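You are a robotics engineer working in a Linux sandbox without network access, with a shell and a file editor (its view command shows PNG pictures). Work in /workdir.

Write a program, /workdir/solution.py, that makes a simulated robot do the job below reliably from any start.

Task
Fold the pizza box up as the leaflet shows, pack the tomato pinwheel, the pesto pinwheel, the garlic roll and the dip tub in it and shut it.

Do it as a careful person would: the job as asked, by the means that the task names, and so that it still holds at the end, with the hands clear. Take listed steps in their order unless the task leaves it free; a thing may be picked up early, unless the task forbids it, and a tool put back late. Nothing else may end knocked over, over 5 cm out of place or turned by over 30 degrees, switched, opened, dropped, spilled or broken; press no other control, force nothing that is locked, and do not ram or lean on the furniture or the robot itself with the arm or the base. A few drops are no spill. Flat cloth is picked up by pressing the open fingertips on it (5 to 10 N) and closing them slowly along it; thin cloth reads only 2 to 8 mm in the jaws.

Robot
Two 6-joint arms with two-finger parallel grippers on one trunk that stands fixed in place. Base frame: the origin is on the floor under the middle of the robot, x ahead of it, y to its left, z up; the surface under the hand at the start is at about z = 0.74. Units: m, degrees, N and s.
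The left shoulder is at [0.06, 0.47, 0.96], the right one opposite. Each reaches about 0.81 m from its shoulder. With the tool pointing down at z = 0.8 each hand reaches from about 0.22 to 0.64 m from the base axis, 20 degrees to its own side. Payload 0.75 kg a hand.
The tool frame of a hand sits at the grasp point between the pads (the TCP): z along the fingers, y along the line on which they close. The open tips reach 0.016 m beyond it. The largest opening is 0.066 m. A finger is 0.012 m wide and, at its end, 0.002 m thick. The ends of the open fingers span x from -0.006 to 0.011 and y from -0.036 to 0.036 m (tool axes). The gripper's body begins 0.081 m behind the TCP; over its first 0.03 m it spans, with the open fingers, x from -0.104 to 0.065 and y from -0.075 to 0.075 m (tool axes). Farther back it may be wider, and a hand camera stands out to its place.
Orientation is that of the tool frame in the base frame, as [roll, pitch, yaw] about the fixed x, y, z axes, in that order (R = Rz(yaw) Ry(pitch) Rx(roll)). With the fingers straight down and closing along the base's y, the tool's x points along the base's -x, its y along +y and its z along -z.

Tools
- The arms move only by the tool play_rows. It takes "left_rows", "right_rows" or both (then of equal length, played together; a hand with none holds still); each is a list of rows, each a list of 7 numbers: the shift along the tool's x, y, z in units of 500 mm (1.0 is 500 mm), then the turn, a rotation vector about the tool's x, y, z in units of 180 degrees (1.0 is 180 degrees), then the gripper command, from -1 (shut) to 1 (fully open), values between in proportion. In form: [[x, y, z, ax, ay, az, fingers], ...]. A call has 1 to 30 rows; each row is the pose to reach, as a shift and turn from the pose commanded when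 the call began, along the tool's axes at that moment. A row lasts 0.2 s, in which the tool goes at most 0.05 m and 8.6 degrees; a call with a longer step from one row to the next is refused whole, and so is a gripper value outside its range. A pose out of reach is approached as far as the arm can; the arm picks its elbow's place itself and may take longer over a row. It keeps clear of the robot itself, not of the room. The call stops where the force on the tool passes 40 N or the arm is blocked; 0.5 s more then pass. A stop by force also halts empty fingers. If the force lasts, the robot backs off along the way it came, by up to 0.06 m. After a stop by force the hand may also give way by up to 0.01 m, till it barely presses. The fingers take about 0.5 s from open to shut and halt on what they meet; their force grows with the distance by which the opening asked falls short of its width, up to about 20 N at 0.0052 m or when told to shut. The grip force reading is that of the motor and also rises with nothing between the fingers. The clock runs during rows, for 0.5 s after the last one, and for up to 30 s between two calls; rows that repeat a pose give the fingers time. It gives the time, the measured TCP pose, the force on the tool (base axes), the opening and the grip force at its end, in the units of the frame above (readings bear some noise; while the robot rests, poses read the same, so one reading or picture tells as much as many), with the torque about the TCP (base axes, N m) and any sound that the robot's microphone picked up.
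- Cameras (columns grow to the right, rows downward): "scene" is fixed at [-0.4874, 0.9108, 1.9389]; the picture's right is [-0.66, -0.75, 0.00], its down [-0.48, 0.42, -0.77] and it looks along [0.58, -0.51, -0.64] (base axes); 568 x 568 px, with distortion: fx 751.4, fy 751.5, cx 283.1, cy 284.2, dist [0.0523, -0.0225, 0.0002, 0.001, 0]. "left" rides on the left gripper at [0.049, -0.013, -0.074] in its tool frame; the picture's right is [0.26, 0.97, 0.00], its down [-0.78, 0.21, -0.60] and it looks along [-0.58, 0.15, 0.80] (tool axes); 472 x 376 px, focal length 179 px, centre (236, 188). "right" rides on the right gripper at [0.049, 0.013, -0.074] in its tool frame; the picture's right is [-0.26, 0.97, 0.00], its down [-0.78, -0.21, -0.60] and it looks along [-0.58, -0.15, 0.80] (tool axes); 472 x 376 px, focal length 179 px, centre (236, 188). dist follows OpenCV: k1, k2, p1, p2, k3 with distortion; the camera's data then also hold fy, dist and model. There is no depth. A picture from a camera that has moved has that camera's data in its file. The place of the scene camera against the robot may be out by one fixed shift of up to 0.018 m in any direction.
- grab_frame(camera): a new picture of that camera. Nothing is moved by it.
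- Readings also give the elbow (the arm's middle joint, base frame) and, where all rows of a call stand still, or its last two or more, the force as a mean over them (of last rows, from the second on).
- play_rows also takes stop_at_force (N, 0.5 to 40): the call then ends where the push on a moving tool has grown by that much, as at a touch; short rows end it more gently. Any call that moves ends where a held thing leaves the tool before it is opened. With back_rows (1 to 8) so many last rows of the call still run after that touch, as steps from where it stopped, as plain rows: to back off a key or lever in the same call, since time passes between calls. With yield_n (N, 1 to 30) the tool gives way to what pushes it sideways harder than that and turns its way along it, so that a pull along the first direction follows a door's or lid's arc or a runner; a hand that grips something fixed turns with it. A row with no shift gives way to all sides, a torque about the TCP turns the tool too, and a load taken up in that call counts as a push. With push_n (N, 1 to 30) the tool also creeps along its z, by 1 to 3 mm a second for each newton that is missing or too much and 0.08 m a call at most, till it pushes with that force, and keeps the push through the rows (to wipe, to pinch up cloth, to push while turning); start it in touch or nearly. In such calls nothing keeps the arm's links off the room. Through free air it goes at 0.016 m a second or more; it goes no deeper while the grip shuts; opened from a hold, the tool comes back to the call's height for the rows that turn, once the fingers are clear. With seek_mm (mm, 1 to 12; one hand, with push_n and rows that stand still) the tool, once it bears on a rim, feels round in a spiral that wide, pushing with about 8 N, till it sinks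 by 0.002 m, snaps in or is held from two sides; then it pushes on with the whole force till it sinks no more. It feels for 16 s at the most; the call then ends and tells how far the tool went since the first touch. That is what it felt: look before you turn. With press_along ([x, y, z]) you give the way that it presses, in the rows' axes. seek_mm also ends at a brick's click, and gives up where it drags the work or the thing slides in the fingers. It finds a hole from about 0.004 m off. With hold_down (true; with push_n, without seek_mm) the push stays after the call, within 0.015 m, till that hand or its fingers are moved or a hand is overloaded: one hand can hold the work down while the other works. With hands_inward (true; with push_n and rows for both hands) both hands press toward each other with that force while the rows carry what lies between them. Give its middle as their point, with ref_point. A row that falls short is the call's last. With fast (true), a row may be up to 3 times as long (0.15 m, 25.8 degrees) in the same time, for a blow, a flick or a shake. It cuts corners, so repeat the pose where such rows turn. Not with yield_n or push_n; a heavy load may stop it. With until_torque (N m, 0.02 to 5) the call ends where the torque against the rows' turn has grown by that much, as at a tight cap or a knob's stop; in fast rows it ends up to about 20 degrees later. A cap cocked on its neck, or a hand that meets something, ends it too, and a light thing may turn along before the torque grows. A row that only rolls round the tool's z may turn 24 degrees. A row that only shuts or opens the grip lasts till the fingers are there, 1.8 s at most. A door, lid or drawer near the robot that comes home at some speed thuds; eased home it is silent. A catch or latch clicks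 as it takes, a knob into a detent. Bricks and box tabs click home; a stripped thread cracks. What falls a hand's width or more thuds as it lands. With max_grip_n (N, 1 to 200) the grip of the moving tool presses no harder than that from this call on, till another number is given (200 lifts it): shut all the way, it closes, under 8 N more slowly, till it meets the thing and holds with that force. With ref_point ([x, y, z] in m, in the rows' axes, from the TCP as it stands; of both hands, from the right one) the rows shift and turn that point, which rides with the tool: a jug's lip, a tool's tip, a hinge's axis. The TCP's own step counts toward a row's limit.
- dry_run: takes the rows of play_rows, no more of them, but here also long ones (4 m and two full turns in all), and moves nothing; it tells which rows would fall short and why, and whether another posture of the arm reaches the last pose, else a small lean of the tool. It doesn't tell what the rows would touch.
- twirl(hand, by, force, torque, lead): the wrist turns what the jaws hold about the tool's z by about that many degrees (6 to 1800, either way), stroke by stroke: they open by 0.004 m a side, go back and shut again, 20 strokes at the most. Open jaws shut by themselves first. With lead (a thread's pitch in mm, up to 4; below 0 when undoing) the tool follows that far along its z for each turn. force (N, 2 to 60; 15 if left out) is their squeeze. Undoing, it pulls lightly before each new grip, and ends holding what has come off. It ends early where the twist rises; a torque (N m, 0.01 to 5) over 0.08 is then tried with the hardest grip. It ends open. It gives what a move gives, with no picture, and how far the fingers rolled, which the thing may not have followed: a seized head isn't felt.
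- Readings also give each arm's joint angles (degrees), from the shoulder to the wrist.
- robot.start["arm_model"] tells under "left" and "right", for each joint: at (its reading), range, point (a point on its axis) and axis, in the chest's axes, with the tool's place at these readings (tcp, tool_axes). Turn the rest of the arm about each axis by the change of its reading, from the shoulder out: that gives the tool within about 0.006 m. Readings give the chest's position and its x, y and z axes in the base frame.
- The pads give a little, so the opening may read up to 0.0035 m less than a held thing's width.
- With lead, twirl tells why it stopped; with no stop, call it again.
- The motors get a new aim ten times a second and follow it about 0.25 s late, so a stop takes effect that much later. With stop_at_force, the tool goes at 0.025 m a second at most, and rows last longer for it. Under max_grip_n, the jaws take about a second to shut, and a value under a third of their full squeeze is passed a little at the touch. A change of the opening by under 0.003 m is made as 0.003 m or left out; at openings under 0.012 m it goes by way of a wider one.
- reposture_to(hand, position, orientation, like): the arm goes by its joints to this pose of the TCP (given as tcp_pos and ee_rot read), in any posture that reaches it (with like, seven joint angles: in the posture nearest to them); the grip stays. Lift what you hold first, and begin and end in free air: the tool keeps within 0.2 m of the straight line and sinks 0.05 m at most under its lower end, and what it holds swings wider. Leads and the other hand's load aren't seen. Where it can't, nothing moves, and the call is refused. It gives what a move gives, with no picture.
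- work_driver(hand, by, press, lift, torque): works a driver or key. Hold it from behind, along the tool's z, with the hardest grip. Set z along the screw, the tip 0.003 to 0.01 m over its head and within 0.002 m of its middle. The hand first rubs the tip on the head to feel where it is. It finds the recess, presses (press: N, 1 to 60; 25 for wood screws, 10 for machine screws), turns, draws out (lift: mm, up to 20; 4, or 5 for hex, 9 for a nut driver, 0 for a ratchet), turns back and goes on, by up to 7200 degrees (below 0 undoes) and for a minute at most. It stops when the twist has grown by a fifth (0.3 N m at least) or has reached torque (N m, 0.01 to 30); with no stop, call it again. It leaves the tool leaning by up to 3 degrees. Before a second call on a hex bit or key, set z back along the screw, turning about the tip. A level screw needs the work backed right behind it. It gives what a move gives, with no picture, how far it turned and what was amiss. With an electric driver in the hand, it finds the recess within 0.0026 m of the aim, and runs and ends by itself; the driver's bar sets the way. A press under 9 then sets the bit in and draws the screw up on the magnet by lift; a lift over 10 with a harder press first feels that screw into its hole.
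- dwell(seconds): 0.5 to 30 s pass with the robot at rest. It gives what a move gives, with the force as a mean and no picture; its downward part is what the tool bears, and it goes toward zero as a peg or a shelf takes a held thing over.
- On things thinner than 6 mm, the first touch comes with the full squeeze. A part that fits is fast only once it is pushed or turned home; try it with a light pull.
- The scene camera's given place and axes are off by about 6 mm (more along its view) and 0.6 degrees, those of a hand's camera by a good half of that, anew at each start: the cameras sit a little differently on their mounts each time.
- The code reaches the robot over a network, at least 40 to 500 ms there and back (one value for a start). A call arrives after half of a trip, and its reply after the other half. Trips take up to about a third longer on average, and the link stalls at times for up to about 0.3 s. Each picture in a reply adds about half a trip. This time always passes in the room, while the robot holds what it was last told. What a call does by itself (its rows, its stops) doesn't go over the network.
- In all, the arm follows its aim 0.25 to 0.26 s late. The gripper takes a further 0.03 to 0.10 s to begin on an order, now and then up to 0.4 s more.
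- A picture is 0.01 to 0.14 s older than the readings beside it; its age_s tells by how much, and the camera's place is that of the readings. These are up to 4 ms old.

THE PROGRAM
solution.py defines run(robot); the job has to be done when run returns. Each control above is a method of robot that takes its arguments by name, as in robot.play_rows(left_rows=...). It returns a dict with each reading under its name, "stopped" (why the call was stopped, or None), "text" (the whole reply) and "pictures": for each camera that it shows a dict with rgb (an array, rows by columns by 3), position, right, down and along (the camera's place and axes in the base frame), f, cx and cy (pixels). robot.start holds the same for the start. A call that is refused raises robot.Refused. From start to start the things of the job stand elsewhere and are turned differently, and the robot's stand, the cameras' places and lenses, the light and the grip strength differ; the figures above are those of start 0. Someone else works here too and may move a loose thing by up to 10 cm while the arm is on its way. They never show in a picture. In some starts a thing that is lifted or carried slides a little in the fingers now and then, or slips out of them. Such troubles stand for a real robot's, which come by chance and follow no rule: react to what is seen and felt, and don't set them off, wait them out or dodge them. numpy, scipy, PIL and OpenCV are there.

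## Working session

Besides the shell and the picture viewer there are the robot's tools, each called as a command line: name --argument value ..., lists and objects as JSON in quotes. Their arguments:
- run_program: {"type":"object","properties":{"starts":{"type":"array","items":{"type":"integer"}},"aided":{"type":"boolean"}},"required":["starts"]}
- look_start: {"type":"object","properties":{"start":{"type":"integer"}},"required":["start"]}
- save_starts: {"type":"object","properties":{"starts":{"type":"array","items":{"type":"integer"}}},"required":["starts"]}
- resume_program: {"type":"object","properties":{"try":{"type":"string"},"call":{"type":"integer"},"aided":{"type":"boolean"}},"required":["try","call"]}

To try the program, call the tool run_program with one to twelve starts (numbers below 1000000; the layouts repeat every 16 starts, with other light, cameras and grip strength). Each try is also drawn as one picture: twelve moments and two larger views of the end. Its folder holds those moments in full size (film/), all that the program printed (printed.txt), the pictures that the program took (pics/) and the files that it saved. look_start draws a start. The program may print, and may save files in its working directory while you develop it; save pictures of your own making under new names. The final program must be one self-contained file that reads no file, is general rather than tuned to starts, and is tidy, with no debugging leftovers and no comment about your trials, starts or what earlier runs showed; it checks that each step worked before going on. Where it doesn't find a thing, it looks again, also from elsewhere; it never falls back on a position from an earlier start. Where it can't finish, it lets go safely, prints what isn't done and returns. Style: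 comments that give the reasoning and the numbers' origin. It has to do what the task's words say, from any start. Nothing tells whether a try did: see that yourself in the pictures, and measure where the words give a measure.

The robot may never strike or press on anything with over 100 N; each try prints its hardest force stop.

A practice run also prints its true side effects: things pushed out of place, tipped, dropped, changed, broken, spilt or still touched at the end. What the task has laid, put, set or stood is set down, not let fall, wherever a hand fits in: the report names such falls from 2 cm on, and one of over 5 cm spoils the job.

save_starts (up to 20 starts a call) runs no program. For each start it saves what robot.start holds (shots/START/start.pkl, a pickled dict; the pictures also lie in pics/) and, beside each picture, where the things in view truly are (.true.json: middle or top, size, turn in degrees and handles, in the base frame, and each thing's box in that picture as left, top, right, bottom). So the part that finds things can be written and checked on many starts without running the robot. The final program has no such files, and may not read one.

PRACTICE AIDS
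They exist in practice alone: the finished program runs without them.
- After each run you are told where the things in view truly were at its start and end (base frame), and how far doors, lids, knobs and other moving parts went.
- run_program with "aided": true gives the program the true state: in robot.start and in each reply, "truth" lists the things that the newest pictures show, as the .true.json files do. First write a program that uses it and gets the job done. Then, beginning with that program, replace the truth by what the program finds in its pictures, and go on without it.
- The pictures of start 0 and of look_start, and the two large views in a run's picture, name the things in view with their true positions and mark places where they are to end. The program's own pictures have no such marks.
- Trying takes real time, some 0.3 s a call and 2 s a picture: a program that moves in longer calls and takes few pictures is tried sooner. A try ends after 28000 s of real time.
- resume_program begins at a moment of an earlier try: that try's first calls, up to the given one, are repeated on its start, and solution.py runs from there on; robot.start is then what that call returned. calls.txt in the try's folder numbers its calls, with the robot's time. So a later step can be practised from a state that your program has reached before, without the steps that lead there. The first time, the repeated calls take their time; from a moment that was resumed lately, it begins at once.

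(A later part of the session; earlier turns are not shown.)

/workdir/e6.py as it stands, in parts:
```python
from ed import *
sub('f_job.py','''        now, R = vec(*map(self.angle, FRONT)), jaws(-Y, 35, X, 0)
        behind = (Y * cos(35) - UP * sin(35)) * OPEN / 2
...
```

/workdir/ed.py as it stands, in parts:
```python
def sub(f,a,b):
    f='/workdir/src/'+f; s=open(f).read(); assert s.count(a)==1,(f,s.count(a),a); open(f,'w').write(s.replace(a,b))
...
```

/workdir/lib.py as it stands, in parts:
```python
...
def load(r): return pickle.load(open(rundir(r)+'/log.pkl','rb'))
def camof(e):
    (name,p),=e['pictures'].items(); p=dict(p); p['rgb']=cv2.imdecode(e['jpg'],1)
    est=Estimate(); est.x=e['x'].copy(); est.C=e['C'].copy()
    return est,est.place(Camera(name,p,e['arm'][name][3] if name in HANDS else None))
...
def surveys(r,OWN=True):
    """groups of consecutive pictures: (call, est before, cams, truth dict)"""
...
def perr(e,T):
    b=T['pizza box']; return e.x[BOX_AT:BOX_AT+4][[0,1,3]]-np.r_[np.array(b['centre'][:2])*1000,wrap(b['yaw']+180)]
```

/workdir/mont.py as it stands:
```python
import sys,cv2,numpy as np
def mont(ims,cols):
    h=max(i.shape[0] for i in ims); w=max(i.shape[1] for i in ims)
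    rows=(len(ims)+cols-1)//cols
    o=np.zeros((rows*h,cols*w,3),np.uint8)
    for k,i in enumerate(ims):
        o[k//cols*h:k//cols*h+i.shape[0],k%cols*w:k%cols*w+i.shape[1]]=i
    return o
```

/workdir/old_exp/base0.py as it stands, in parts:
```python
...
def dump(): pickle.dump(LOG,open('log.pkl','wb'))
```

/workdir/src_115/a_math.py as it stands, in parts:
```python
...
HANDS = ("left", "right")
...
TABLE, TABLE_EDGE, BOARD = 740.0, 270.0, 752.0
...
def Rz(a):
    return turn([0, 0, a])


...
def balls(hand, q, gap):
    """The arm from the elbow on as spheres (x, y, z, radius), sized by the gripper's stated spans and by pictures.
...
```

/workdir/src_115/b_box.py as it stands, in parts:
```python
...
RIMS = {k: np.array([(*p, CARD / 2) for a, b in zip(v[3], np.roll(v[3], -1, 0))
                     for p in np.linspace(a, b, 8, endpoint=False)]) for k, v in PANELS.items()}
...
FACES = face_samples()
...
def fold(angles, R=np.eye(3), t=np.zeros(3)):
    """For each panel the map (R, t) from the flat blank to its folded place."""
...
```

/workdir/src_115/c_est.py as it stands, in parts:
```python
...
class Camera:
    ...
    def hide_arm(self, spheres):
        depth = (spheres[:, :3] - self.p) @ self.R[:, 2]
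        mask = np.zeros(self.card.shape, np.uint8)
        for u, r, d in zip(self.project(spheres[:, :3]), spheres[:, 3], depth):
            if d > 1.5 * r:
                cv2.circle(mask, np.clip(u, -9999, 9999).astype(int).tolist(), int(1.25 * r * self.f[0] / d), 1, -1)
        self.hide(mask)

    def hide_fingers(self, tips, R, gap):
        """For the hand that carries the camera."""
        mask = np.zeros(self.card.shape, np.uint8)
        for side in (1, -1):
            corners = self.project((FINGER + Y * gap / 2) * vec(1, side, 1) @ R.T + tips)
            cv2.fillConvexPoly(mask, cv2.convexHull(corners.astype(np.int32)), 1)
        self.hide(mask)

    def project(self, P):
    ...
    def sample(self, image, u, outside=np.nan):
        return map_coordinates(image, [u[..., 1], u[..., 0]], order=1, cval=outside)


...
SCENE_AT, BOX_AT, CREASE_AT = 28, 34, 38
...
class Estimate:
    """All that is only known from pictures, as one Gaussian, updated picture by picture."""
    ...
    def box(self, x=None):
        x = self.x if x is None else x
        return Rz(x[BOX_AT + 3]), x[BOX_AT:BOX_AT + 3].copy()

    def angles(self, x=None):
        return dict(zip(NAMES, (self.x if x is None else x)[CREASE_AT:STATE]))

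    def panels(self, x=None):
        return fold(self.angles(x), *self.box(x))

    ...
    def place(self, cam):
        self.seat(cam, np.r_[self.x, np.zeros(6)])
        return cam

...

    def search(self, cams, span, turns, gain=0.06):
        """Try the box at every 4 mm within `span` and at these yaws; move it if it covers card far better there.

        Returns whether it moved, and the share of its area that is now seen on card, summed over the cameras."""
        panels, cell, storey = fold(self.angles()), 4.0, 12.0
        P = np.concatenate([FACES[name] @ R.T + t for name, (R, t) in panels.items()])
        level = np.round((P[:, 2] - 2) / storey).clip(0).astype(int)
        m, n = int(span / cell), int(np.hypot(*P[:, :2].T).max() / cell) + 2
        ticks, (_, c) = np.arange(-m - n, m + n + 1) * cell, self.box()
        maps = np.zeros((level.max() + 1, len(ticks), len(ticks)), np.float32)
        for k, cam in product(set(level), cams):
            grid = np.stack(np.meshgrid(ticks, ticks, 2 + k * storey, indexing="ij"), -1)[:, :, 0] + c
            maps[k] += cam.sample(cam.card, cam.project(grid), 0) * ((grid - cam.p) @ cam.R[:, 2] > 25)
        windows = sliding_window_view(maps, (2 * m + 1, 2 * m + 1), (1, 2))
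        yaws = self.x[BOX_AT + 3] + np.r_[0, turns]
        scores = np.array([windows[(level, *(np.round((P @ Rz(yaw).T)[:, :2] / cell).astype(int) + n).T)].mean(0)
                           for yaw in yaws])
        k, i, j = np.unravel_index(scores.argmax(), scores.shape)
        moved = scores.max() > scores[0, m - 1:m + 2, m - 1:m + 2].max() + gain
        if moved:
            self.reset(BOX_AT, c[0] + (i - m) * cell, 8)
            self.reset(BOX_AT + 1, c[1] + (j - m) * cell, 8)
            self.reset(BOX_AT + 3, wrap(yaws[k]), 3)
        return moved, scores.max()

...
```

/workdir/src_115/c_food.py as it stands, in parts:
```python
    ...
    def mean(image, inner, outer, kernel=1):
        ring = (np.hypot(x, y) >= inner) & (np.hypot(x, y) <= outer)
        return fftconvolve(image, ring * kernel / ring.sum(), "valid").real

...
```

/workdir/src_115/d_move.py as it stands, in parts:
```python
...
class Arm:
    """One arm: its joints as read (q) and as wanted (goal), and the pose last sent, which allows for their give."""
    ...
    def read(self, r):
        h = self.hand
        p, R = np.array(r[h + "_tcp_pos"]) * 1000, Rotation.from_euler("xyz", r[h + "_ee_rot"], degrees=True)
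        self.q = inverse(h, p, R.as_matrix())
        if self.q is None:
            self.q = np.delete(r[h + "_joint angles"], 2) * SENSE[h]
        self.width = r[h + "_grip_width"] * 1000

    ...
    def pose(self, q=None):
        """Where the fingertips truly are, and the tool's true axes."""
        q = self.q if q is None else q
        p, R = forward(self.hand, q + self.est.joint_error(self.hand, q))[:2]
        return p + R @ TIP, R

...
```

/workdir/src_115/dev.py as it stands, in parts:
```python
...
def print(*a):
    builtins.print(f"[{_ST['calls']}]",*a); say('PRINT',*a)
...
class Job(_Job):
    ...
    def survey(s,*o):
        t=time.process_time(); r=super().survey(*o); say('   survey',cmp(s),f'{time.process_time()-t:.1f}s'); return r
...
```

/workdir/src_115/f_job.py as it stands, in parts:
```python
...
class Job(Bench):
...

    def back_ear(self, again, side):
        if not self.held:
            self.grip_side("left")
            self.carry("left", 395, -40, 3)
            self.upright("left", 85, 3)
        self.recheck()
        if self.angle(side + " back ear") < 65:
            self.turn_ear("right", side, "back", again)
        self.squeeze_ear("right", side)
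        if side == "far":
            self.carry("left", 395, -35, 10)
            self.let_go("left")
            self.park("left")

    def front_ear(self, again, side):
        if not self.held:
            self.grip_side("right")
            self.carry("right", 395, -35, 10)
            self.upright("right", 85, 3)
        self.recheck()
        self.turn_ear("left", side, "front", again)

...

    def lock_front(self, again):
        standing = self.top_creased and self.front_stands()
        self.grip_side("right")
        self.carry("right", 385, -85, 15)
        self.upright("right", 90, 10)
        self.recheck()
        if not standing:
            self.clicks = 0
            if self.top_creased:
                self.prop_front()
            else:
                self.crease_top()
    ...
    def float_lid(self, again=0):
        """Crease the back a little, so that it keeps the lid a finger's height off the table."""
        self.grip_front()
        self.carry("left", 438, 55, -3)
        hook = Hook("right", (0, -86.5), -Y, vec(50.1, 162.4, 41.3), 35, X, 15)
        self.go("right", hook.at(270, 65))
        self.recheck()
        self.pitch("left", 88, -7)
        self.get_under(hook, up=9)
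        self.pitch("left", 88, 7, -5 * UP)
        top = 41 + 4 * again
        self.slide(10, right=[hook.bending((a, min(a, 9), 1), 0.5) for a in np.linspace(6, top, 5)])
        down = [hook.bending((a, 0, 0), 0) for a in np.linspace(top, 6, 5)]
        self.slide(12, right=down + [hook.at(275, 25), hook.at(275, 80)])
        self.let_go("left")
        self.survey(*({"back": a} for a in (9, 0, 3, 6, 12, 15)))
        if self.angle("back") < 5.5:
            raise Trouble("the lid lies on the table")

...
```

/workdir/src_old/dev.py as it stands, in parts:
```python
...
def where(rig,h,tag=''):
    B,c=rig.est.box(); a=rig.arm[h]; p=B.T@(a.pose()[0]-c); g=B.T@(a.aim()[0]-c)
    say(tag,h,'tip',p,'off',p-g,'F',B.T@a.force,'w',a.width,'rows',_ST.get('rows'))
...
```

```bash
cd /workdir; awk -F'[][]' '$2>=138' runs/116*/log.txt | cut -c1-330; grep survey runs/116*/log.txt | cut -c1-170
```

```text
[138] squeeze_ear<back_ear r19 w=5.4 F=14 fbe=172 
[139] squeeze_ear<back_ear r11 w=49.6 F=5 fbe=93 
[140] carry<back_ear l4 w=2.0 F=11 pizza=[392,-39,743,9] 
[141] let_go<back_ear l10 w=25.8 F=4 far=76 
[142] park<back_ear l22 w=66.0 F=7  
[142] == done the far back ear t 309.8 far=76 fbe=93 near=74 nfe=-4 nbe=93
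[143] pinch<grip_side r5 w=37.7 F=14  
[146]    survey est [394.5 -37.4   9.3] err [2.5 1.6 0.3] far=81/76 near=69/74 nfe=0/-4 nbe=90/93 0.5s
[147] pinch<grip_side r12 w=2.0 F=7 far=80 
[148] carry<front_ear r2 w=2.0 F=15  
[149] upright<front_ear r3 w=2.0 F=14 far=85 
[152]    survey est [394.9 -36.7  10.6] err [2.9 1.3 0.6] near=70/74 nfe=0/-4 nbe=90/93 0.6s
[153] turn_ear<front_ear l24 w=34.0 F=9  
[154] turn_ear<front_ear l11 w=2.0 F=5 near=85 nfe=-0 
[155] turn_ear<front_ear l30 w=2.0 F=6 nfe=144 
[156] turn_ear<front_ear l2 w=3.1 F=6  
[157] turn_ear<front_ear l18 w=29.9 F=4 near=76 nfe=79 
[157] == done the near front ear t 340.8 far=86 fbe=93 near=76 nfe=79 nbe=93
[160]    survey est [220.   93.9  49. ] err [-173.   132.9   39. ] near=70/76 nfe=82/79 nbe=90/93 1.1s
[160] PRINT the far front ear: the box has been moved
[161] withdraw l13 w=50.0 F=4  
[162] withdraw r13 w=21.8 F=5 far=76 
[163] park<withdraw l23 w=66.0 F=6  
[164] park<withdraw r23 w=65.6 F=7  
[165] pinch<grip_side r27 w=37.7 F=9  
[165] PRINT the far front ear: right hand out of reach, approached as far as the arm can
[166] anchor<withdraw  
[167] withdraw l1 w=66.0 F=2  
[168] anchor<withdraw  
[169] withdraw r8 w=57.8 F=6  
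[170] park<withdraw l1 w=66.0 F=6  
[171] park<withdraw r24 w=65.6 F=8  
[172] pinch<grip_side r27 w=37.7 F=8  
[172] PRINT the far front ear: right hand out of reach, approached as far as the arm can
[173] anchor<withdraw  
[174] withdraw l1 w=66.0 F=2  
[175] anchor<withdraw  
[176] withdraw r8 w=57.8 F=6  
[177] park<withdraw l1 w=66.0 F=6  
[178] park<withdraw r24 w=65.6 F=7  
[179] pinch<grip_side r27 w=37.7 F=9  
[179] PRINT the far front ear: right hand out of reach, approached as far as the arm can
[54]    survey est [449.3 -19.1  10.7] err [0.3 0.9 0.7]  0.4s
[60]    survey est [360.6 -31.1   9.3] err [1.6 0.9 0.3]  0.8s
[71]    survey est [359.8 -30.2   8.6] err [ 5.8  2.8 -0.4] back=0/4 far=2/11 nbe=0/4 0.5s
[82]    survey est [351.8 -32.9  11.3] err [1.8 0.1 0.3]  1.0s
[86]    survey est [351.8 -33.   11.3] err [1.8 0.  0.3]  0.5s
[92]    survey est [419.9 -26.7   8.1] err [1.9 1.3 0.1]  0.6s
[101]    survey est [426.3 -21.1   9.9] err [ 2.3  1.9 -0.1]  1.0s
[110]    survey est [428.8 -21.4  11.2] err [2.8 1.6 0.2] nfe=0/-4 nbe=0/-4 0.6s
[114]    survey est [428.6 -21.5  11.2] err [2.6 1.5 0.2] nfe=0/-4 nbe=0/-4 0.5s
[120]    survey est [395.3 -38.3   3. ] err [2.3 1.7 0. ] near=68/75 nfe=0/-4 nbe=0/-4 0.6s
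[131]    survey est [395.4 -38.    3.1] err [2.4 2.  1.1] near=69/74 nfe=0/-4 nbe=89/93 0.6s
[146]    survey est [394.5 -37.4   9.3] err [2.5 1.6 0.3] far=81/76 near=69/74 nfe=0/-4 nbe=90/93 0.5s
[152]    survey est [394.9 -36.7  10.6] err [2.9 1.3 0.6] near=70/74 nfe=0/-4 nbe=90/93 0.6s
[160]    survey est [220.   93.9  49. ] err [-173.   132.9   39. ] near=70/76 nfe=82/79 nbe=90/93 1.1s
```

```bash
cd /workdir; cat lib.py | head -60; cat off.py | head -60; ls -t t*.py | head -5; cat t40.py
```

```text
import glob,pickle,sys,json
_g=glob
for _f in sorted(_g.glob('/workdir/src/[a-y]_*.py')): exec(compile(open(_f).read(),_f,'exec'))
from mont import mont
np.set_printoptions(precision=1, suppress=True, linewidth=220)
def rundir(r): return sorted(_g.glob(f'/workdir/runs/{r}*'))[0]
def load(r): return pickle.load(open(rundir(r)+'/log.pkl','rb'))
def camof(e):
    (name,p),=e['pictures'].items(); p=dict(p); p['rgb']=cv2.imdecode(e['jpg'],1)
    est=Estimate(); est.x=e['x'].copy(); est.C=e['C'].copy()
    return est,est.place(Camera(name,p,e['arm'][name][3] if name in HANDS else None))
SHORT={'right side':'near','left side':'far','right front ear':'near front ear','left front ear':'far front ear','right back ear':'near back ear','left back ear':'far back ear','front wall':'front','wall top':'top','inner wall':'inner','back wall':'back','lid':'lid','lid flap':'flap','right lid wing':'near wing','left lid wing':'far wing'}
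def surveys(r,OWN=True):
    """groups of consecutive pictures: (call, est before, cams, truth dict)"""
    L=load(r); T={}; out=[]; grp=[]
    for e in L+[{}]:
        if 'jpg' not in e and grp:
            est=camof(grp[0])[0]; cams=[]
            for g in grp:
                c=est.place(camof(g)[1]); cams.append(c)
                for h in HANDS:
                    if h==c.name:
                        if OWN: a=Arm.__new__(Arm); a.hand,a.est,a.q=h,est,g['arm'][h][3]; c.hide_fingers(*a.pose(),g[h+'_grip_width']*1000 if h+'_grip_width' in g else g['arm'][h][4])
                    else: c.hide_arm(balls(h,g['arm'][h][3],g[h+'_grip_width']*1000 if h+'_grip_width' in g else 66))
            out.append((grp[0]['call'],est,cams,dict(T))); grp=[]
        for t in e.get('truth',[]) or []:
            n=t['name'].replace('pizza box ',''); T[SHORT.get(n,n)]=t
        if 'jpg' in e: grp.append(e)
    return out
def perr(e,T):
    b=T['pizza box']; return e.x[BOX_AT:BOX_AT+4][[0,1,3]]-np.r_[np.array(b['centre'][:2])*1000,wrap(b['yaw']+180)]
from lib import *
import inspect
class FakeRobot:
    start={'time':0}
    class Refused(Exception): pass
    def dwell(s,**k): pass
    for h in HANDS:
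        start[h+'_tcp_pos']=PARK[h][0]/1000; start[h+'_ee_rot']=Rotation.from_matrix(PARK[h][1]).as_euler('xyz',degrees=True); start[h+'_force']=[0,0,0]; start[h+'_grip_width']=.066
class Dry(Job):
    quiet=1; worst=(99,''); 
    def __init__(s,x,y,yaw,**ang):
        super().__init__(FakeRobot()); s.est.x[BOX_AT:BOX_AT+2]=x,y; s.est.x[BOX_AT+3]=yaw; s.reply={}; s.packed=set(); s.rows=0
        for k,v in ang.items(): s.est.expect(k.replace('_',' '),v,1)
    def survey(s,*o):
        if o:
            for k,v in o[0].items(): s.est.expect(k,v,3)
        return 0
    def settle(s,*a,**k): pass
    def anchor(s,*a): pass
    def look(s,*a): pass
    def play(s,tracks,**o):
        st=[f.function for f in inspect.stack()[1:9]]; st=[f for f in st if f not in('move','slide','travel','go','<lambda>')][:2]
        s.shape=s.est.panels(); s.rows+=max(map(len,tracks.values()))
        for h,t in tracks.items():
            a=s.arm[h]; Q=np.array([r[0] for r in t]); rs=[s.room(h,r[0],r[1]) for r in t]
            m={k:round(min(r[k] for r in rs)) for k in rs[0]}
            bb=min(body(s,h,r[0],r[1]) for r in t)
            warn=[f'{k}={v}' for k,v in m.items() if k not in('box','table') and v<15]+[f'body-box={bb:.0f}']*int(bb<10)+[f'q1={Q[:,1].max():.0f}']*int(Q[:,1].max()>66)+[f'q2={Q[:,2].min():.0f}']*int(Q[:,2].min()<35)+[f'q3={abs(Q[:,3]).max():.0f}']*int(abs(Q[:,3]).max()>120)+[f'q4={Q[:,4].min():.0f}']*int(Q[:,4].min()<20)+[f'q5={abs(Q[:,5]).max():.0f}']*int(abs(Q[:,5]).max()>155)
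            s.worst=min(s.worst,(min([v for k,v in m.items() if k not in('box','table')]+[bb+5,3*(Q[:,4].min()-12),5*(69-Q[:,1].max()),2*(Q[:,2].min()-20),135-abs(Q[:,3]).max(),2*(170-abs(Q[:,5]).max())]),h[0]+' '+st[0]+' '+' '.join(warn)))
            if s.quiet<2 and (warn or not s.quiet): print('  ',h[0],'<'.join(st),len(t),np.round(Q[-1]).astype(int),'arm',m['arm'],*warn)
            a.goal=a.q=Q[-1]; a.gap=t[-1][1]; a.width=max(a.gap,5.5)
            if len(t[-1])>2: a.push=t[-1][2]
def body(s,h,q,gap):
    b=balls(h,q,gap)[8:]; p,r=b[:,:3],b[:,3]
    return min((p[:,2]-r-740).min(),min((np.linalg.norm((p-t)@R-np.clip((p-t)@R,*PANEL_BLOCK[n]),axis=1)-r).min() for n,(R,t) in s.shape.items()))
def show(j,h,pt):
    p,R,gap=j.world(pt)[:3]; q=inverse(h,p-R@TIP,R); j.shape=j.est.panels()
    if q is None: return 'out of reach'
    return f"{np.round(q).astype(int)} "+' '.join(f'{k}={v:.0f}' for k,v in j.room(h,q,gap).items() if v<60)+f' body={body(j,h,q,gap):.0f}'
def scan(f,poses,most=10,**ang):
    out=[]
    for pose in poses:
        j=Dry(*pose[:3],**ang); j.quiet=2
        try: f(j,*pose[3:]); out.append((round(j.worst[0]),pose,j.worst[1]))
        except Trouble as t: pass
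    for o in sorted(out,reverse=True)[:most]: print(*o)
if __name__=='__main__':
    j=Dry(450,-30,0); j.clicks=0
    for title,step in list(j.steps())[1:]:
        if 'packing' in title: continue
        print(title)
        try: step(0)
        except Trouble as t: print('   TROUBLE',t)
        if 'locking' in title: j.clicks=2; step(1)
    print(j.rows)
t40.py
t38.py
t37.py
t36.py
t35.py
import json,glob,os,numpy as np
np.set_printoptions(precision=0,suppress=True)
for run,lo in (('106_start1321',380),('107_start1321',370)):
    print(run)
    for f in sorted(glob.glob(f'runs/{run}/pics/*_right.json')):
        n=int(os.path.basename(f)[:3])
        if n<lo or n>465: continue
        j=json.load(open(f)); k=json.load(open(f.replace(f'{n:03d}_right',f'{n-1:03d}_left')))
        print(n,'R',np.array(j['position'])*1000,np.array(j['along'])*100,' L',np.array(k['position'])*1000,np.array(k['along'])*100)
```

```bash
cd /workdir; cat > t41.py <<'E'
from lib import *
S=surveys('116')
ims=[]
for call,est,cams,T in S[-2:]:
    for c in cams:
        m=np.zeros(c.card.shape+(3,),np.uint8); m[c.card>0]=(0,140,220); m[c.card<0]=(130,130,130)
        for name,(R,t) in est.panels().items():
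            cv2.polylines(m,[np.clip(c.project(RIMS[name]@R.T+t),-9999,9999).astype(np.int32)],True,(0,255,0),1)
        ims.append(cv2.resize(m,(472,376)) if c.name=='scene' else m)
    for cs in ([cams[0]],[cams[1]],[cams[2]],cams):
        e=deepcopy(est); r0=e.search(cs,8,(),gain=9); e=deepcopy(est); r=e.search(cs,120,np.arange(-30,31,3))
        print(call,[c.name for c in cs],round(r0[1],3),r,e.x[BOX_AT:BOX_AT+4])
cv2.imwrite('v/pv.png',mont(ims,3))
E
python3 t41.py
```

```text
150 ['scene'] 0.616 (np.False_, np.float32(0.6331214)) [395.  -35.  740.1  10. ]
150 ['left'] 0.762 (np.False_, np.float32(0.7773077)) [395.  -35.  740.1  10. ]
150 ['right'] 0.383 (np.True_, np.float32(0.55313885)) [275.   85.  740.1  37. ]
150 ['scene', 'left', 'right'] 1.748 (np.False_, np.float32(1.7482989)) [395.  -35.  740.1  10. ]
158 ['scene'] 0.551 (np.False_, np.float32(0.5625788)) [394.9 -36.7 740.1  10.6]
158 ['left'] 0.526 (np.False_, np.float32(0.56939864)) [394.9 -36.7 740.1  10.6]
158 ['right'] 0.394 (np.True_, np.float32(0.59858686)) [274.9  83.3 740.1  37.6]
158 ['scene', 'left', 'right'] 1.441 (np.True_, np.float32(1.5189358)) [298.9  83.3 740.1  31.6]
```

View /workdir/v/pv.png

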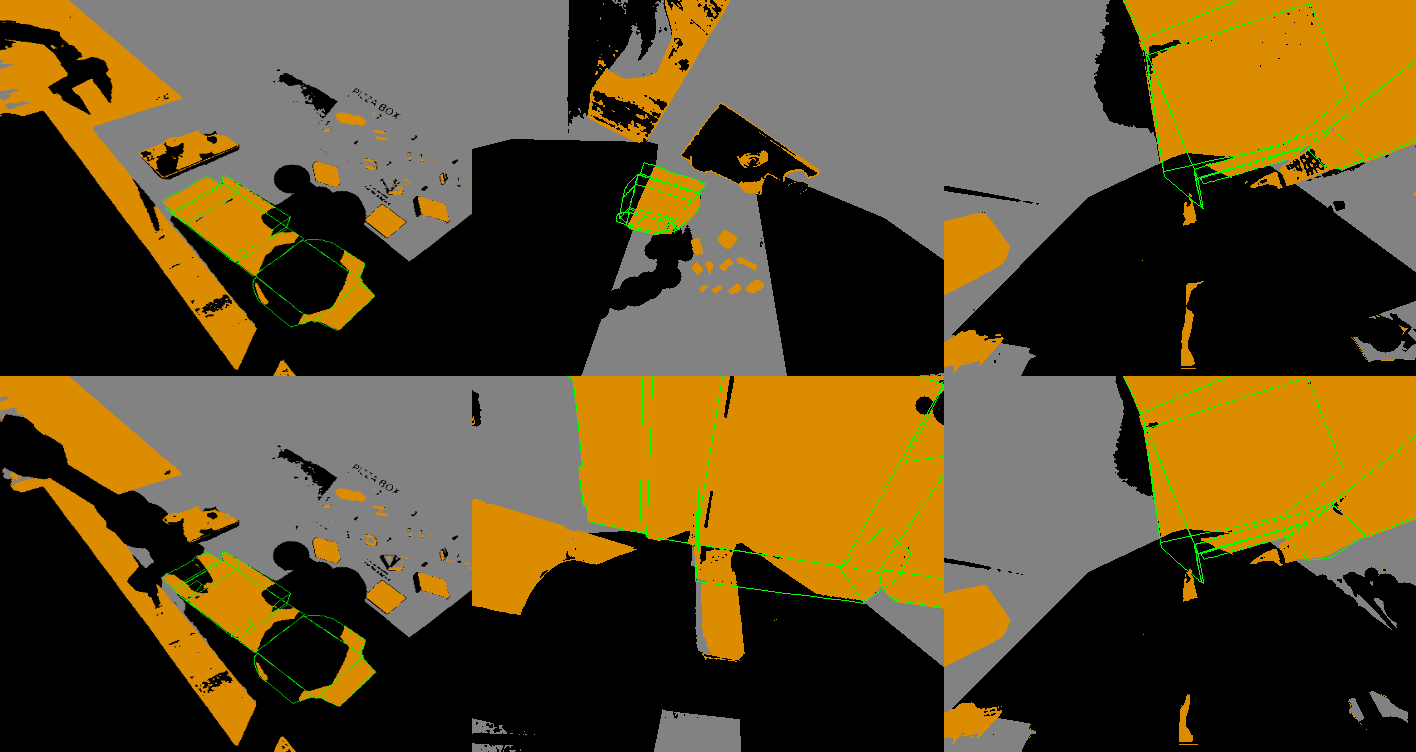

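```bash
cd /workdir; for r in $(ls runs | cut -c1-3 | sort -u | tail -45); do echo -n "$r:$(ls runs/${r}_*/log.pkl 2>/dev/null | wc -l) "; done; echo; nproc; cat src/a_math.py | sed -n 1,45p; cat src/c_food.py; cat ed.py; cat t38.py | head -40
```

```text
071:0 072:0 073:1 074:1 075:1 076:1 077:1 078:8 080:2 081:1 082:1 083:0 084:1 085:1 086:1 087:1 088:1 089:1 090:6 091:0 092:0 093:0 094:0 095:0 096:0 097:8 098:1 099:8 100:6 101:1 102:6 103:1 104:1 105:0 106:0 107:1 108:1 109:0 110:0 111:0 112:1 113:1 114:2 115:0 116:1 
2
"""Fold a flat pizza box as its leaflet shows, pack the four foods in it and shut it.

The arms are soft and their readings are some degrees off, so nothing is done by the readings alone.
A hinged model of the card is fitted to the pictures of all three cameras. That one fit gives the box's
place and creases and also the errors of arms and cameras, and every move is planned in the box's frame.

Creases spring back, so each panel is bent well past its place. One hand works while the other pins or
holds the card. Each step is checked by the jaws' opening, by sound or by a picture; one that has failed
is begun again from a new look.
"""
import re
from contextlib import suppress
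from copy import deepcopy
from functools import partial
from itertools import product

import cv2
import numpy as np
from numpy.lib.stride_tricks import sliding_window_view
from scipy.ndimage import map_coordinates
from scipy.signal import fftconvolve
from scipy.spatial.transform import Rotation

# Lengths are millimetres and angles degrees throughout; only the calls to the robot use metres.
HANDS = ("left", "right")
X, Y, UP = np.eye(3)
NONE = np.zeros(3)
# The table's top and near edge in the base frame, and the top of the 12 mm serving board.
TABLE, TABLE_EDGE, BOARD = 740.0, 270.0, 752.0


def turn(vec):
    return cv2.Rodrigues(np.radians(np.asarray(vec, float)))[0]


def turn_vec(R):
    return Rotation.from_matrix(R).as_rotvec(degrees=True)


def Rx(a):
    return turn([a, 0, 0])


def Ry(a):
    return turn([0, a, 0])
# ---------------------------------------------------------------- the food

# name: (height of the rings that show it, width in the jaws, its place in the box, the hand's azimuth there).
# The places are 62 mm apart, which leaves room for the wings beside them. The jaws open along a diagonal,
# where there is most room; at the back it is the one that passes between the ears.
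FOOD = {"tomato pinwheel": (23, 52, (31, -32), -45), "pesto pinwheel": (23, 52, (-31, -32), 45),
        "garlic roll": (15, 42, (31, 30), -45), "dip tub": (29, 46, (-31, 30), -45)}
FOOD_RADIUS = 27.0


def spot_food(cam, name, around, span, taken=()):
    """The likeliest place of a food within `span` of a point on the surface that it stands on, or None.

    The picture is laid onto the level of the food's rings, a point a mm. A filter for circular symmetry
    answers to spiral, lid and outline alike, and not to the board's grain; colour tells which food it is."""
    ticks = np.arange(-span - 32, span + 33.0)
    grid = np.stack(np.meshgrid(ticks, ticks, FOOD[name][0], indexing="ij"), -1)[:, :, 0] + around
    u = cam.project(grid)
    light, red, warm = (cam.sample(c, u, 0) for c in (cam.light, cam.red, cam.warm))
    seen = ((warm > 0.3) | (light > 62)) & ((grid - cam.p) @ cam.R[:, 2] > 25)
    x, y = np.mgrid[-32:33, -32:33]

    def mean(image, inner, outer, kernel=1):
        ring = (np.hypot(x, y) >= inner) & (np.hypot(x, y) <= outer)
        return fftconvolve(image, ring * kernel / ring.sum(), "valid").real

    def rings(image, faint, inner, outer):
        gx, gy = np.gradient(image)
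        direction = (gx + 1j * gy) ** 2 / (gx * gx + gy * gy + faint ** 2)
        return mean(direction, inner, outer, np.exp(-2j * np.arctan2(y, x)))

    def between(value, low, high):
        return np.clip(np.minimum(value - low, high - value) / 0.06 + 0.5, 0, 1)

    share, shade = mean(seen * 1.0, 0, 18), np.log(light + 10)
    redness, warmth = (mean(c * seen, 0, 18) / np.maximum(share, 0.3) for c in (red, warm))
    spiral = rings(shade, 0.02, 5, 20)
    outline = (rings(shade, 0.02, 24, 27.5) + rings(red, 0.015, 24, 27.5)) / 2
    # Mean redness: roll 0.26, pesto 0.3, tomato 0.45, the tub's label 0.9 (less in a glare) in a white rim.
    # Dough is warm in colour all over.
    if name == "dip tub":
        score = (outline + rings(red, 0.015, 17, 22)) / 2 * between(mean(warm, 22, 24), -1, 0.45) * (redness > 0.1)
    elif name == "garlic roll":
        score = (1.4 * outline - abs(spiral - 0.05)) * between(redness, 0.15, 0.38) * between(warmth, 0.58, 1.1)
    else:
        low, high = (0.37, 0.64) if name == "tomato pinwheel" else (0.15, 0.38)
        score = spiral * between(redness, low, high) * between(mean(1.0 * (warm > 0.35), 0, 23), 0.85, 2)
    places = grid[32:-32, 32:-32] - UP * FOOD[name][0]
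    for p in taken:
        score[np.linalg.norm((places - p)[..., :2], axis=2) < FOOD_RADIUS] = 0
    score *= share > 0.7
    best = np.unravel_index(score.argmax(), score.shape)
    # A food in plain view scores 0.5 to 0.9, its look-alikes up to 0.36.
    return places[best] if score[best] > 0.38 else None


def sub(f,a,b):
    f='/workdir/src/'+f; s=open(f).read(); assert s.count(a)==1,(f,s.count(a),a); open(f,'w').write(s.replace(a,b))
def cut(f,a,b,new):
    "replace from the start of a up to (not including) b"
    f='/workdir/src/'+f; s=open(f).read(); assert s.count(a)==1,(f,s.count(a),a); i=s.index(a); j=s.index(b,i+1); open(f,'w').write(s[:i]+new+s[j:])
from lib import *
from t25 import scores
st=((88,91),(85,80),(88,68),(52,52),(52,25),(30,5),(8,0),(12,60),(12,110))
ims=[]
for r,call in (('100_start3018',550),('100_start3017',570)):
  for c,est,cams,T in surveys(r):
    if c==call:
        st2=((T['back']['now'],T['lid']['now']),)+st
        S=scores(est,cams[:3],[{'back':b,'lid':l} for b,l in st2]); print(r,c,st2[0]); print((S-S[0]).round().T, (S-S[0]).sum(1).round())
        for cam in cams[:3]:
            e=next(e for e in load(r) if e['call']>=c and 'jpg' in e and cam.name in e['pictures']); im=cv2.imdecode(e['jpg'],1).copy()
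            for n,(R,t) in fold({**est.angles(),'back':st2[0][0],'lid':st2[0][1]},*est.box()).items(): cv2.polylines(im,[cam.project(RIMS[n]@R.T+t).astype(np.int32)],1,(0,255,0))
            if cam.name=='scene': im=im[130:430,130:506]; im=cv2.resize(im,(472,376))
            ims.append(im)
cv2.imwrite('v/a.png',np.vstack([np.hstack(ims[:3]),np.hstack(ims[3:])])[...,::-1])
```

```bash
cd /workdir; cat > t42.py <<'E'
from lib import *
import sys
def floor(cam):
    v,u=np.indices(cam.card.shape)
    rays=np.dstack([(np.dstack([u,v])-cam.centre)/cam.f,np.ones_like(u)])@cam.R.T
    return (rays[...,2]<0)&(rays[...,0]*(cam.p[2]-TABLE)< -rays[...,2]*(TABLE_EDGE-cam.p[0]))
def table(est,cams,span,turns,cards):
    panels, cell, storey = fold(est.angles()), 4.0, 12.0
    P = np.concatenate([FACES[name] @ R.T + t for name, (R, t) in panels.items()])
    level = np.round((P[:, 2] - 2) / storey).clip(0).astype(int)
    m, n = int(span / cell), int(np.hypot(*P[:, :2].T).max() / cell) + 2
    ticks, (_, c) = np.arange(-m - n, m + n + 1) * cell, est.box()
    maps = np.zeros((len(cards),level.max() + 1, len(ticks), len(ticks)), np.float32)
    for k, (j,cam) in product(set(level), enumerate(cams)):
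        grid = np.stack(np.meshgrid(ticks, ticks, 2 + k * storey, indexing="ij"), -1)[:, :, 0] + c
        u=cam.project(grid); front=((grid - cam.p) @ cam.R[:, 2] > 25)
        for i,cd in enumerate(cards): maps[i,k] += cam.sample(cd[j], u, 0) * front
    yaws = est.x[BOX_AT + 3] + turns
    out=[]
    for mp in maps:
        windows = sliding_window_view(mp, (2 * m + 1, 2 * m + 1), (1, 2))
        out.append(np.array([windows[(level, *(np.round((P @ Rz(yaw).T)[:, :2] / cell).astype(int) + n).T)].mean(0) for yaw in yaws]))
    return np.array(out).astype(np.float16)
res={}
for d in sorted(glob.glob('runs/*/log.pkl')):
    r=d.split('/')[1]
    if r[:3] not in sys.argv[2:]: continue
    L=load(r); S=surveys(r)
    for call,est,cams,T in S:
        if len(cams)!=3: continue
        # the estimate after this survey stands in for the truth
        nxt=next((e for e in L if e['call']==call+3 and 'x' in e),None)
        if nxt is None: continue
        if not (r.startswith('116') and call==158): est.x=nxt['x'].copy()
        if 'pizza box' in T and abs(perr(est,T)).max()>10: continue
        for c in cams: est.place(c)
        pos=[(c.card>0).astype(np.float32) for c in cams]; neg=[(c.card<0).astype(np.float32) for c in cams]
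        fl=[p*floor(c) for p,c in zip(pos,cams)]
        res[r,call]=(est.x[BOX_AT:BOX_AT+4].copy(),table(est,cams,120,np.arange(-30,31,6),[pos,neg,fl]))
pickle.dump(res,open(sys.argv[1],'wb')); print(len(res))
E
(timeout 560 python3 t42.py t42a.pkl 116 114 102 100 & timeout 560 python3 t42.py t42b.pkl 099 097 107 104; wait)
```

```text
(no output)
```

```bash
cd /workdir; export OMP_NUM_THREADS=1 OPENBLAS_NUM_THREADS=1; time python3 t42.py t42a.pkl 116; ls -la t42*.pkl; free -g
```

```text
14
-rw-r--r-- 1 agent agent 3440074 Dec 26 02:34 t42a.pkl
               total        used        free      shared  buff/cache   available
Mem:               3           0           3           0           0           3
Swap:              0           0           0
real	0m9.710s
user	0m8.405s
sys	0m0.772s
```

```bash
cd /workdir; export OMP_NUM_THREADS=1 OPENBLAS_NUM_THREADS=1; sed -i 's/for call,est,cams,T in S:/for call,est,cams,T in S[::2] if not r.startswith("116") else S:/' t42.py; (python3 t42.py t42a.pkl 116 114 102 100 & python3 t42.py t42b.pkl 099 097 107 104; wait)
```

```text
Shell command timed out.
Tool interaction exceeded 880.0 seconds.
```

```bash

```

```text
(no output)
```

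```bash
cd /workdir; pkill -f t42.py; ls -la t42*.pkl; free -m; du -sh runs/100_start3018/log.pkl; df -h . | tail -1
```

```text
-rw-r--r-- 1 agent agent 3440074 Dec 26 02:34 t42a.pkl
               total        used        free      shared  buff/cache   available
Mem:            3984         352        3649          13         212        3631
Swap:              0           0           0
76M	runs/100_start3018/log.pkl
/dev/vda        252G   15G   67G  18% /
```

```bash
cd /workdir; python3 - <<'E'
s=open('lib.py').read()
s=s.replace('''def surveys(r,OWN=True):''','''def surveys(r,OWN=True): return list(isurveys(load(r),OWN))
def isurveys(L,OWN=True,every=1):''').replace("L=load(r); T={}; out=[]; grp=[]","T={}; grp=[]; nn=0")
s=s.replace("""        if 'jpg' not in e and grp:
""","""        if 'jpg' not in e and grp and every>1:
            nn+=len(grp)==3
            if len(grp)!=3 or nn%every: grp=[]
        if 'jpg' not in e and grp:
""").replace("out.append((grp[0]['call'],est,cams,dict(T))); grp=[]","yield (grp[0]['call'],est,cams,dict(T)); grp=[]").replace("        if 'jpg' in e: grp.append(e)\n    return out\n","        if 'jpg' in e: grp.append(e)\n")
open('lib.py','w').write(s)
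s=open('t42.py').read()
s=s.replace("L=load(r); S=surveys(r)","L=None; L=load(r); S=isurveys(L,every=1 if r.startswith('116') else 2); print(r,flush=True)").replace('S[::2] if not r.startswith("116") else S','S')
open('t42.py','w').write(s)
E
export OMP_NUM_THREADS=1 OPENBLAS_NUM_THREADS=1; nohup python3 t42.py t42a.pkl 116 114 102 100 099 097 107 104 > t42.log 2>&1 &
sleep 90; cat /workdir/t42.log; free -m
```

```text
097_start1103
097_start3000
097_start3001
097_start3002
097_start3003
097_start3004
097_start3005
097_start3006
               total        used        free      shared  buff/cache   available
Mem:            3984         596        2869          13         772        3388
Swap:              0           0           0
```

```bash
cd /workdir; cat > t43.py <<'E'
import pickle,numpy as np
np.set_printoptions(precision=2,suppress=True,linewidth=200)
R=pickle.load(open('t42a.pkl','rb'))
i,j=np.mgrid[-30:31,-30:31]; far=np.zeros((11,61,61),bool); far[:]=np.hypot(i,j)*4>24; far[:4]=far[7:]=True
V={'old':lambda p,n,f:p-n,'nofloor':lambda p,n,f:p-f-n,'nofloor,2neg':lambda p,n,f:p-f-2*n,'2neg':lambda p,n,f:p-2*n,'nofloor,3neg':lambda p,n,f:p-f-3*n}
for name,f in V.items():
    M=[]
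    for k,(x,t) in R.items():
        s=f(*t.astype(np.float32)); here=s[5,29:32,29:32].max(); a=np.where(far,s,-9); b=np.unravel_index(a.argmax(),a.shape)
        M.append((here-a.max(),k,b,here,t[1][5,29:32,29:32].min(),t[1][b]))
    M.sort(key=lambda m:m[0]); print(name,len(M),np.percentile([m[0] for m in M],[0,1,5,25,50]))
    for m in M[:5]: print('   ',round(m[0],3),m[1],np.array(m[2])-[5,30,30],np.array(m[3:],float))
print(np.percentile([t[1][5,29:32,29:32].min() for x,t in R.values()],[5,50,95,99,100]))
E
for i in $(seq 50); do pgrep -f t42.py >/dev/null || break; sleep 10; done; tail -2 t42.log; python3 t43.py
```

```text
116_start1333
691
old 691 [-0.07  0.01  0.05  0.09  0.12]
    -0.071 ('116_start1333', 158) [  3 -27  30] [1.44 0.   0.15]
    -0.006 ('097_start3006', 365) [ 0 -1 -6] [1.16 0.14 0.17]
    0.0 ('097_start3002', 520) [ 0 -1 -6] [1.25 0.06 0.15]
    0.001 ('100_start3018', 140) [-1  6 -4] [1.3  0.07 0.11]
    0.006 ('099_start3014', 575) [2 2 5] [1.36 0.02 0.03]
nofloor 691 [-0.03  0.01  0.05  0.09  0.12]
    -0.027 ('100_start3018', 140) [-1  6 -4] [1.2  0.07 0.11]
    -0.019 ('099_start3014', 575) [2 2 5] [1.31 0.02 0.03]
    -0.006 ('097_start3006', 365) [ 0 -1 -6] [1.16 0.14 0.17]
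    -0.001 ('102_start3021', 78) [-1  7  2] [1.11 0.08 0.12]
    0.001 ('102_start3024', 90) [-1  6  2] [1.34 0.02 0.06]
nofloor,2neg 691 [-0.01  0.03  0.08  0.13  0.17]
    -0.013 ('099_start3014', 575) [2 3 4] [1.29 0.02 0.02]
    -0.003 ('100_start3018', 140) [-1  6 -3] [1.12 0.07 0.1 ]
    0.01 ('099_start3016', 574) [2 2 3] [1.3  0.03 0.04]
    0.018 ('097_start3006', 365) [ 0 -1 -6] [1.01 0.14 0.17]
    0.018 ('116_start1333', 69) [-1  6  1] [1.32 0.01 0.03]
2neg 691 [0.02 0.04 0.07 0.13 0.17]
    0.016 ('099_start3014', 575) [2 2 5] [1.34 0.02 0.03]
    0.018 ('097_start3006', 365) [ 0 -1 -6] [1.01 0.14 0.17]
    0.022 ('097_start3006', 292) [ 1 -7  2] [0.78 0.   0.02]
    0.03 ('100_start3018', 140) [-1  6 -3] [1.22 0.07 0.1 ]
    0.035 ('097_start3005', 388) [ 0 -1 -6] [0.87 0.02 0.05]
nofloor,3neg 691 [-0.01  0.06  0.09  0.16  0.22]
    -0.013 ('099_start3014', 575) [2 3 4] [1.27 0.02 0.02]
    0.018 ('099_start3016', 574) [2 2 3] [1.27 0.03 0.04]
    0.024 ('100_start3018', 140) [-1  6 -3] [1.05 0.07 0.1 ]
    0.027 ('097_start3006', 292) [ 0 -1  6] [0.71 0.   0.  ]
    0.033 ('102_start3025', 494) [2 3 2] [1.53 0.02 0.03]
[0.01 0.02 0.09 0.14 0.17]
```

```bash
cd /workdir; python3 - <<'E'
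from ed import *
sub('c_est.py','def search(self, cams, span, turns, gain=0.06):','def search(self, cams, span, turns, gain=0.07):')
sub('c_est.py','''        Returns whether it moved, and the share of its area that is now seen on card, summed over the cameras."""''',
'''        Returns whether it moved, and its score: the share of its area seen on card, summed over the cameras.
        Bare table counts twice against a place; else one in plain view could beat the true one under an arm."""''')
sub('c_est.py','''            maps[k] += cam.sample(cam.card, cam.project(grid), 0) * ((grid - cam.p) @ cam.R[:, 2] > 25)
''','''            ray = grid - cam.p
            card = cam.sample(cam.card, cam.project(grid), 0) * (ray @ cam.R[:, 2] > 25)
            # In some light the wooden floor passes for card, so sight lines past the table's edge don't count.
            on_table = ray[..., 0] * (cam.p[2] - TABLE) > ray[..., 2] * (cam.p[0] - TABLE_EDGE)
            maps[k] += np.where(card < 0, 2 * card, card * on_table)
''')
E
cat > t44.py <<'E'
from lib import *
# first search of the blank, old against new
for d in sorted(glob.glob('runs/*/log.pkl')):
    r=d.split('/')[1]
    if r[:3] not in sys.argv[1:]: continue
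    L=None; L=load(r); P=[e for e in L if 'jpg' in e][:3]
    if len(P)<3 or [list(e['pictures'])[0] for e in P]!=['scene','left','right']: continue
    cams=[]
    for g in P:
        est,c=camof(g); cams.append(c)
        for h in HANDS:
            if h==c.name: a=Arm.__new__(Arm); a.hand,a.est,a.q=h,est,g['arm'][h][3]; c.hide_fingers(*a.pose(),66)
            else: c.hide_arm(balls(h,g['arm'][h][3],66))
    est=Estimate(); s=est.search(cams,180,np.arange(-180,180,3)); x1=est.x[BOX_AT:BOX_AT+4][[0,1,3]].copy()
    est.search(cams[1:],32,np.arange(-6,7,2),gain=0); x2=est.x[BOX_AT:BOX_AT+4][[0,1,3]]
    k=L.index(P[2]) if 0 else P[2]['call']; old=L[k]['x'][BOX_AT:BOX_AT+4][[0,1,3]]
    fin=[e for e in L if 'jpg' in e][20]['x'][BOX_AT:BOX_AT+4][[0,1,3]]
    print(r,round(float(s[1]),2),'first',x1-fin,'new',x2-fin,'old',old-fin,flush=True)
E
export OMP_NUM_THREADS=1 OPENBLAS_NUM_THREADS=1; timeout 500 python3 t44.py 116 114 102 100 099 097 107 090 078
```

```text
078_start1100 1.97 first [  0.8 -13.8  -2.1] new [  0.8 -13.8  -2.1] old [ 0.8 -9.8 -2.1]
078_start1101 1.99 first [  4.3 -22.9   0.6] new [-7.7  5.1  0.6] old [-7.7  5.1  0.6]
078_start1102 1.82 first [ 3.2  0.7 -2.7] new [ 3.2 -7.3 -0.7] old [-0.8 -7.3 -0.7]
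078_start1104 2.17 first [ 5.2  5.2 -1.3] new [-6.8 17.2 -3.3] old [5.2 9.2 2.7]
078_start1105 1.55 first [-10.3  -5.2  -5.1] new [-10.3  -5.2  -5.1] old [-6.3 -9.2 -4.1]
078_start1106 2.08 first [-18.4   9.7  -3. ] new [-6.4 -6.3 -1. ] old [-10.4  13.7   2. ]
078_start1107 1.65 first [ 3.5 -7.8  2.2] new [ 3.5 -7.8  2.2] old [ -0.5 -11.8   1.2]
090_start1202 1.56 first [-12.7  14.8  -5.7] new [-4.7 -5.2 -1.7] old [-4.7 -5.2 -0.7]
090_start1209 1.86 first [-3.6 10.8 -0.8] new [-3.6 -1.2 -0.8] old [-3.6 10.8 -0.8]
090_start1210 2.13 first [-1.4  5.9  0.7] new [-5.4 25.9 -1.3] old [-5.4 25.9 -1.3]
090_start1211 2.11 first [-13.9   8.5   0.7] new [-5.9 12.5 -3.3] old [-5.9 12.5 -3.3]
090_start2004 1.94 first [-11.6 -16.3  -0.7] new [-11.6 -20.3   1.3] old [ -7.6 -20.3   1.3]
097_start1103 1.91 first [-6.2 12.9 -4.3] new [-6.2 -3.1 -8.3] old [-6.2  0.9 -6.3]
097_start3000 2.03 first [-4.7 14.2  0.6] new [-4.7 14.2  0.6] old [-4.7 14.2  0.6]
097_start3001 1.89 first [-8.2 -8.9 -0.8] new [-8.2  7.1  1.2] old [-4.2  7.1 -0.8]
097_start3002 2.06 first [-9.3 19.   0.6] new [-9.3 19.   0.6] old [-9.3 19.   0.6]
097_start3003 2.19 first [-4.  0.  2.] new [ 0. -4.  0.] old [ 0. -4.  0.]
097_start3004 2.2 first [ 0.8 -1.8 -2. ] new [ 0.8 -1.8 -2. ] old [ 0.8 -1.8 -2. ]
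097_start3005 2.06 first [ 0.6 17.7  0.6] new [-7.4  9.7 -1.4] old [-7.4  9.7 -1.4]
097_start3006 1.92 first [  0.9 -19.9  -0.1] new [  0.9 -11.9  -0.1] old [ -3.1 -15.9   1.9]
099_start3010 2.13 first [-4.  11.4  0. ] new [-4.  -0.6 -2. ] old [-12.   23.4   2. ]
099_start3011 1.97 first [ 4.1 -3.9  2.3] new [  0.1 -11.9   4.3] old [ 0.1 -7.9 -0.7]
099_start3012 2.21 first [-7.4 -5.9 -0.9] new [ -7.4 -17.9   1.1] old [ -7.4 -17.9   1.1]
099_start3013 2.26 first [-11.7  -0.7   1.2] new [ 0.3  3.3 -0.8] old [ 0.3  3.3 -0.8]
099_start3014 2.23 first [-5.5  7.9 -1.1] new [-5.5  7.9 -1.1] old [-5.5  7.9 -1.1]
099_start3015 1.97 first [-7.1  2.7  0.3] new [-7.1  6.7 -1.7] old [-11.1  10.7  -3.7]
099_start3016 1.94 first [-10.6   3.3   0.9] new [-2.6 19.3  0.9] old [-2.6 19.3  0.9]
099_start3017 1.97 first [-7.2 -0.5 -0.9] new [-7.2 -0.5 -0.9] old [-7.2 -0.5 -0.9]
100_start3010 2.13 first [-3.7 11.4  0.1] new [-3.7 -0.6 -1.9] old [-11.7  19.4   2.1]
100_start3013 2.26 first [-11.9  -0.6   1.2] new [-3.9 -0.6 -0.8] old [-3.9 -0.6 -0.8]
100_start3017 1.97 first [-6.9 -0.9 -0.9] new [-6.9 -0.9 -0.9] old [-6.9 -0.9 -0.9]
100_start3018 2.01 first [-1.9  5.3  0.2] new [-9.9 33.3 -1.8] old [-9.9 33.3 -1.8]
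100_start3019 1.99 first [-9.5  0.8 -2.3] new [-9.5  0.8 -2.3] old [-9.5  0.8 -2.3]
100_start3020 2.06 first [-6.5  6.2  0.9] new [-10.5  -5.8   0.9] old [-6.5 -1.8  0.9]
102_start3021 2.14 first [-3.4  1.8 -2.3] new [-7.4  5.8 -0.3] old [-7.4  5.8 -0.3]
102_start3022 1.85 first [ 7.8  0.3 -2.7] new [ 3.8 -7.7 -0.7] old [ -0.2 -11.7   1.3]
102_start3023 1.81 first [10.9  8.9 -1.5] new [ -1.1 -11.1  -5.5] old [ 6.9  0.9 -5.5]
102_start3024 2.24 first [-6.4 -2.7 -1.3] new [-10.4  13.3  -3.3] old [-2.4  5.3 -3.3]
102_start3025 1.82 first [-6.4 -9.  -2.1] new [-6.4 -9.  -6.1] old [-6.4 -9.  -6.1]
107_start1321 1.77 first [-15.   -9.8  -0.8] new [ 1.   6.2 -0.8] old [-7.   2.2 -0.8]
114_start1324 2.13 first [ 0.  -9.6 -2. ] new [ 0.  -9.6 -2. ] old [ 0.  -9.6 -2. ]
114_start1325 2.23 first [-0.3 -2.   0.6] new [-8.3  6.  -1.4] old [-8.3  6.  -1.4]
116_start1333 2.1 first [ 7.9  6.6 -1.8] new [-4.1  2.6  0.2] old [-4.1 -1.4  2.2]
```

```bash
cd /workdir; python3 - <<'E'
from ed import *
sub('f_job.py','''    def back_ear(self, again, side):
''','''    def back_ear(self, again, side):
        if again:
            self.survey()
''')
sub('f_job.py','''    def front_ear(self, again, side):
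''','''    def front_ear(self, again, side):
        if again:
            self.survey()
''')
sub('f_job.py','''    def lock_front(self, again):
''','''    def lock_front(self, again):
        if again and not self.top_creased:
            self.survey()
''')
sub('f_job.py','''keeps the lid a finger's height off the table."""
''','''keeps the lid a finger's height off the table."""
        if again:
            self.survey()
''')
E
grep -n "float_lid" src/*.py; python3 build.py; cat fz.sh hack_move.py | head -40
```

```text
src/f_job.py:333:    def float_lid(self, again=0):
src/f_job.py:362:            self.float_lid(again)
src/f_job.py:627:        yield "floating the lid", self.float_lid
#!/bin/bash
# fz.sh SEED PROB
python3 build.py; echo "SEED=$1; PROB=$2; COUNT={'finding': 26, 'far side': 20, 'near side': 17, 'near back ear': 13, 'far back ear': 9, 'near front ear': 9, 'far front ear': 4, 'raising': 10, 'locking': 17, 'floating': 10, 'near wing': 15, 'far wing': 20, 'the flap': 11, 'packing': 8, 'shutting': 23}" >> solution.py; cat hack_fuzz.py >> solution.py

_J2=Job
_rng=np.random.default_rng(1)
class Job(_J2):
    def attempt(s,title,step):
        if not s.held and 'finding' not in title:
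            a=_rng.uniform(0,360); d=_rng.uniform(50,95); y=_rng.uniform(-20,20)
            s.est.x[BOX_AT:BOX_AT+2]+=d*cos(a),d*sin(a); s.est.x[BOX_AT+3]+=y; say('PRINT perturbed',title,d*cos(a),d*sin(a),y)
        return super().attempt(title,step)
```

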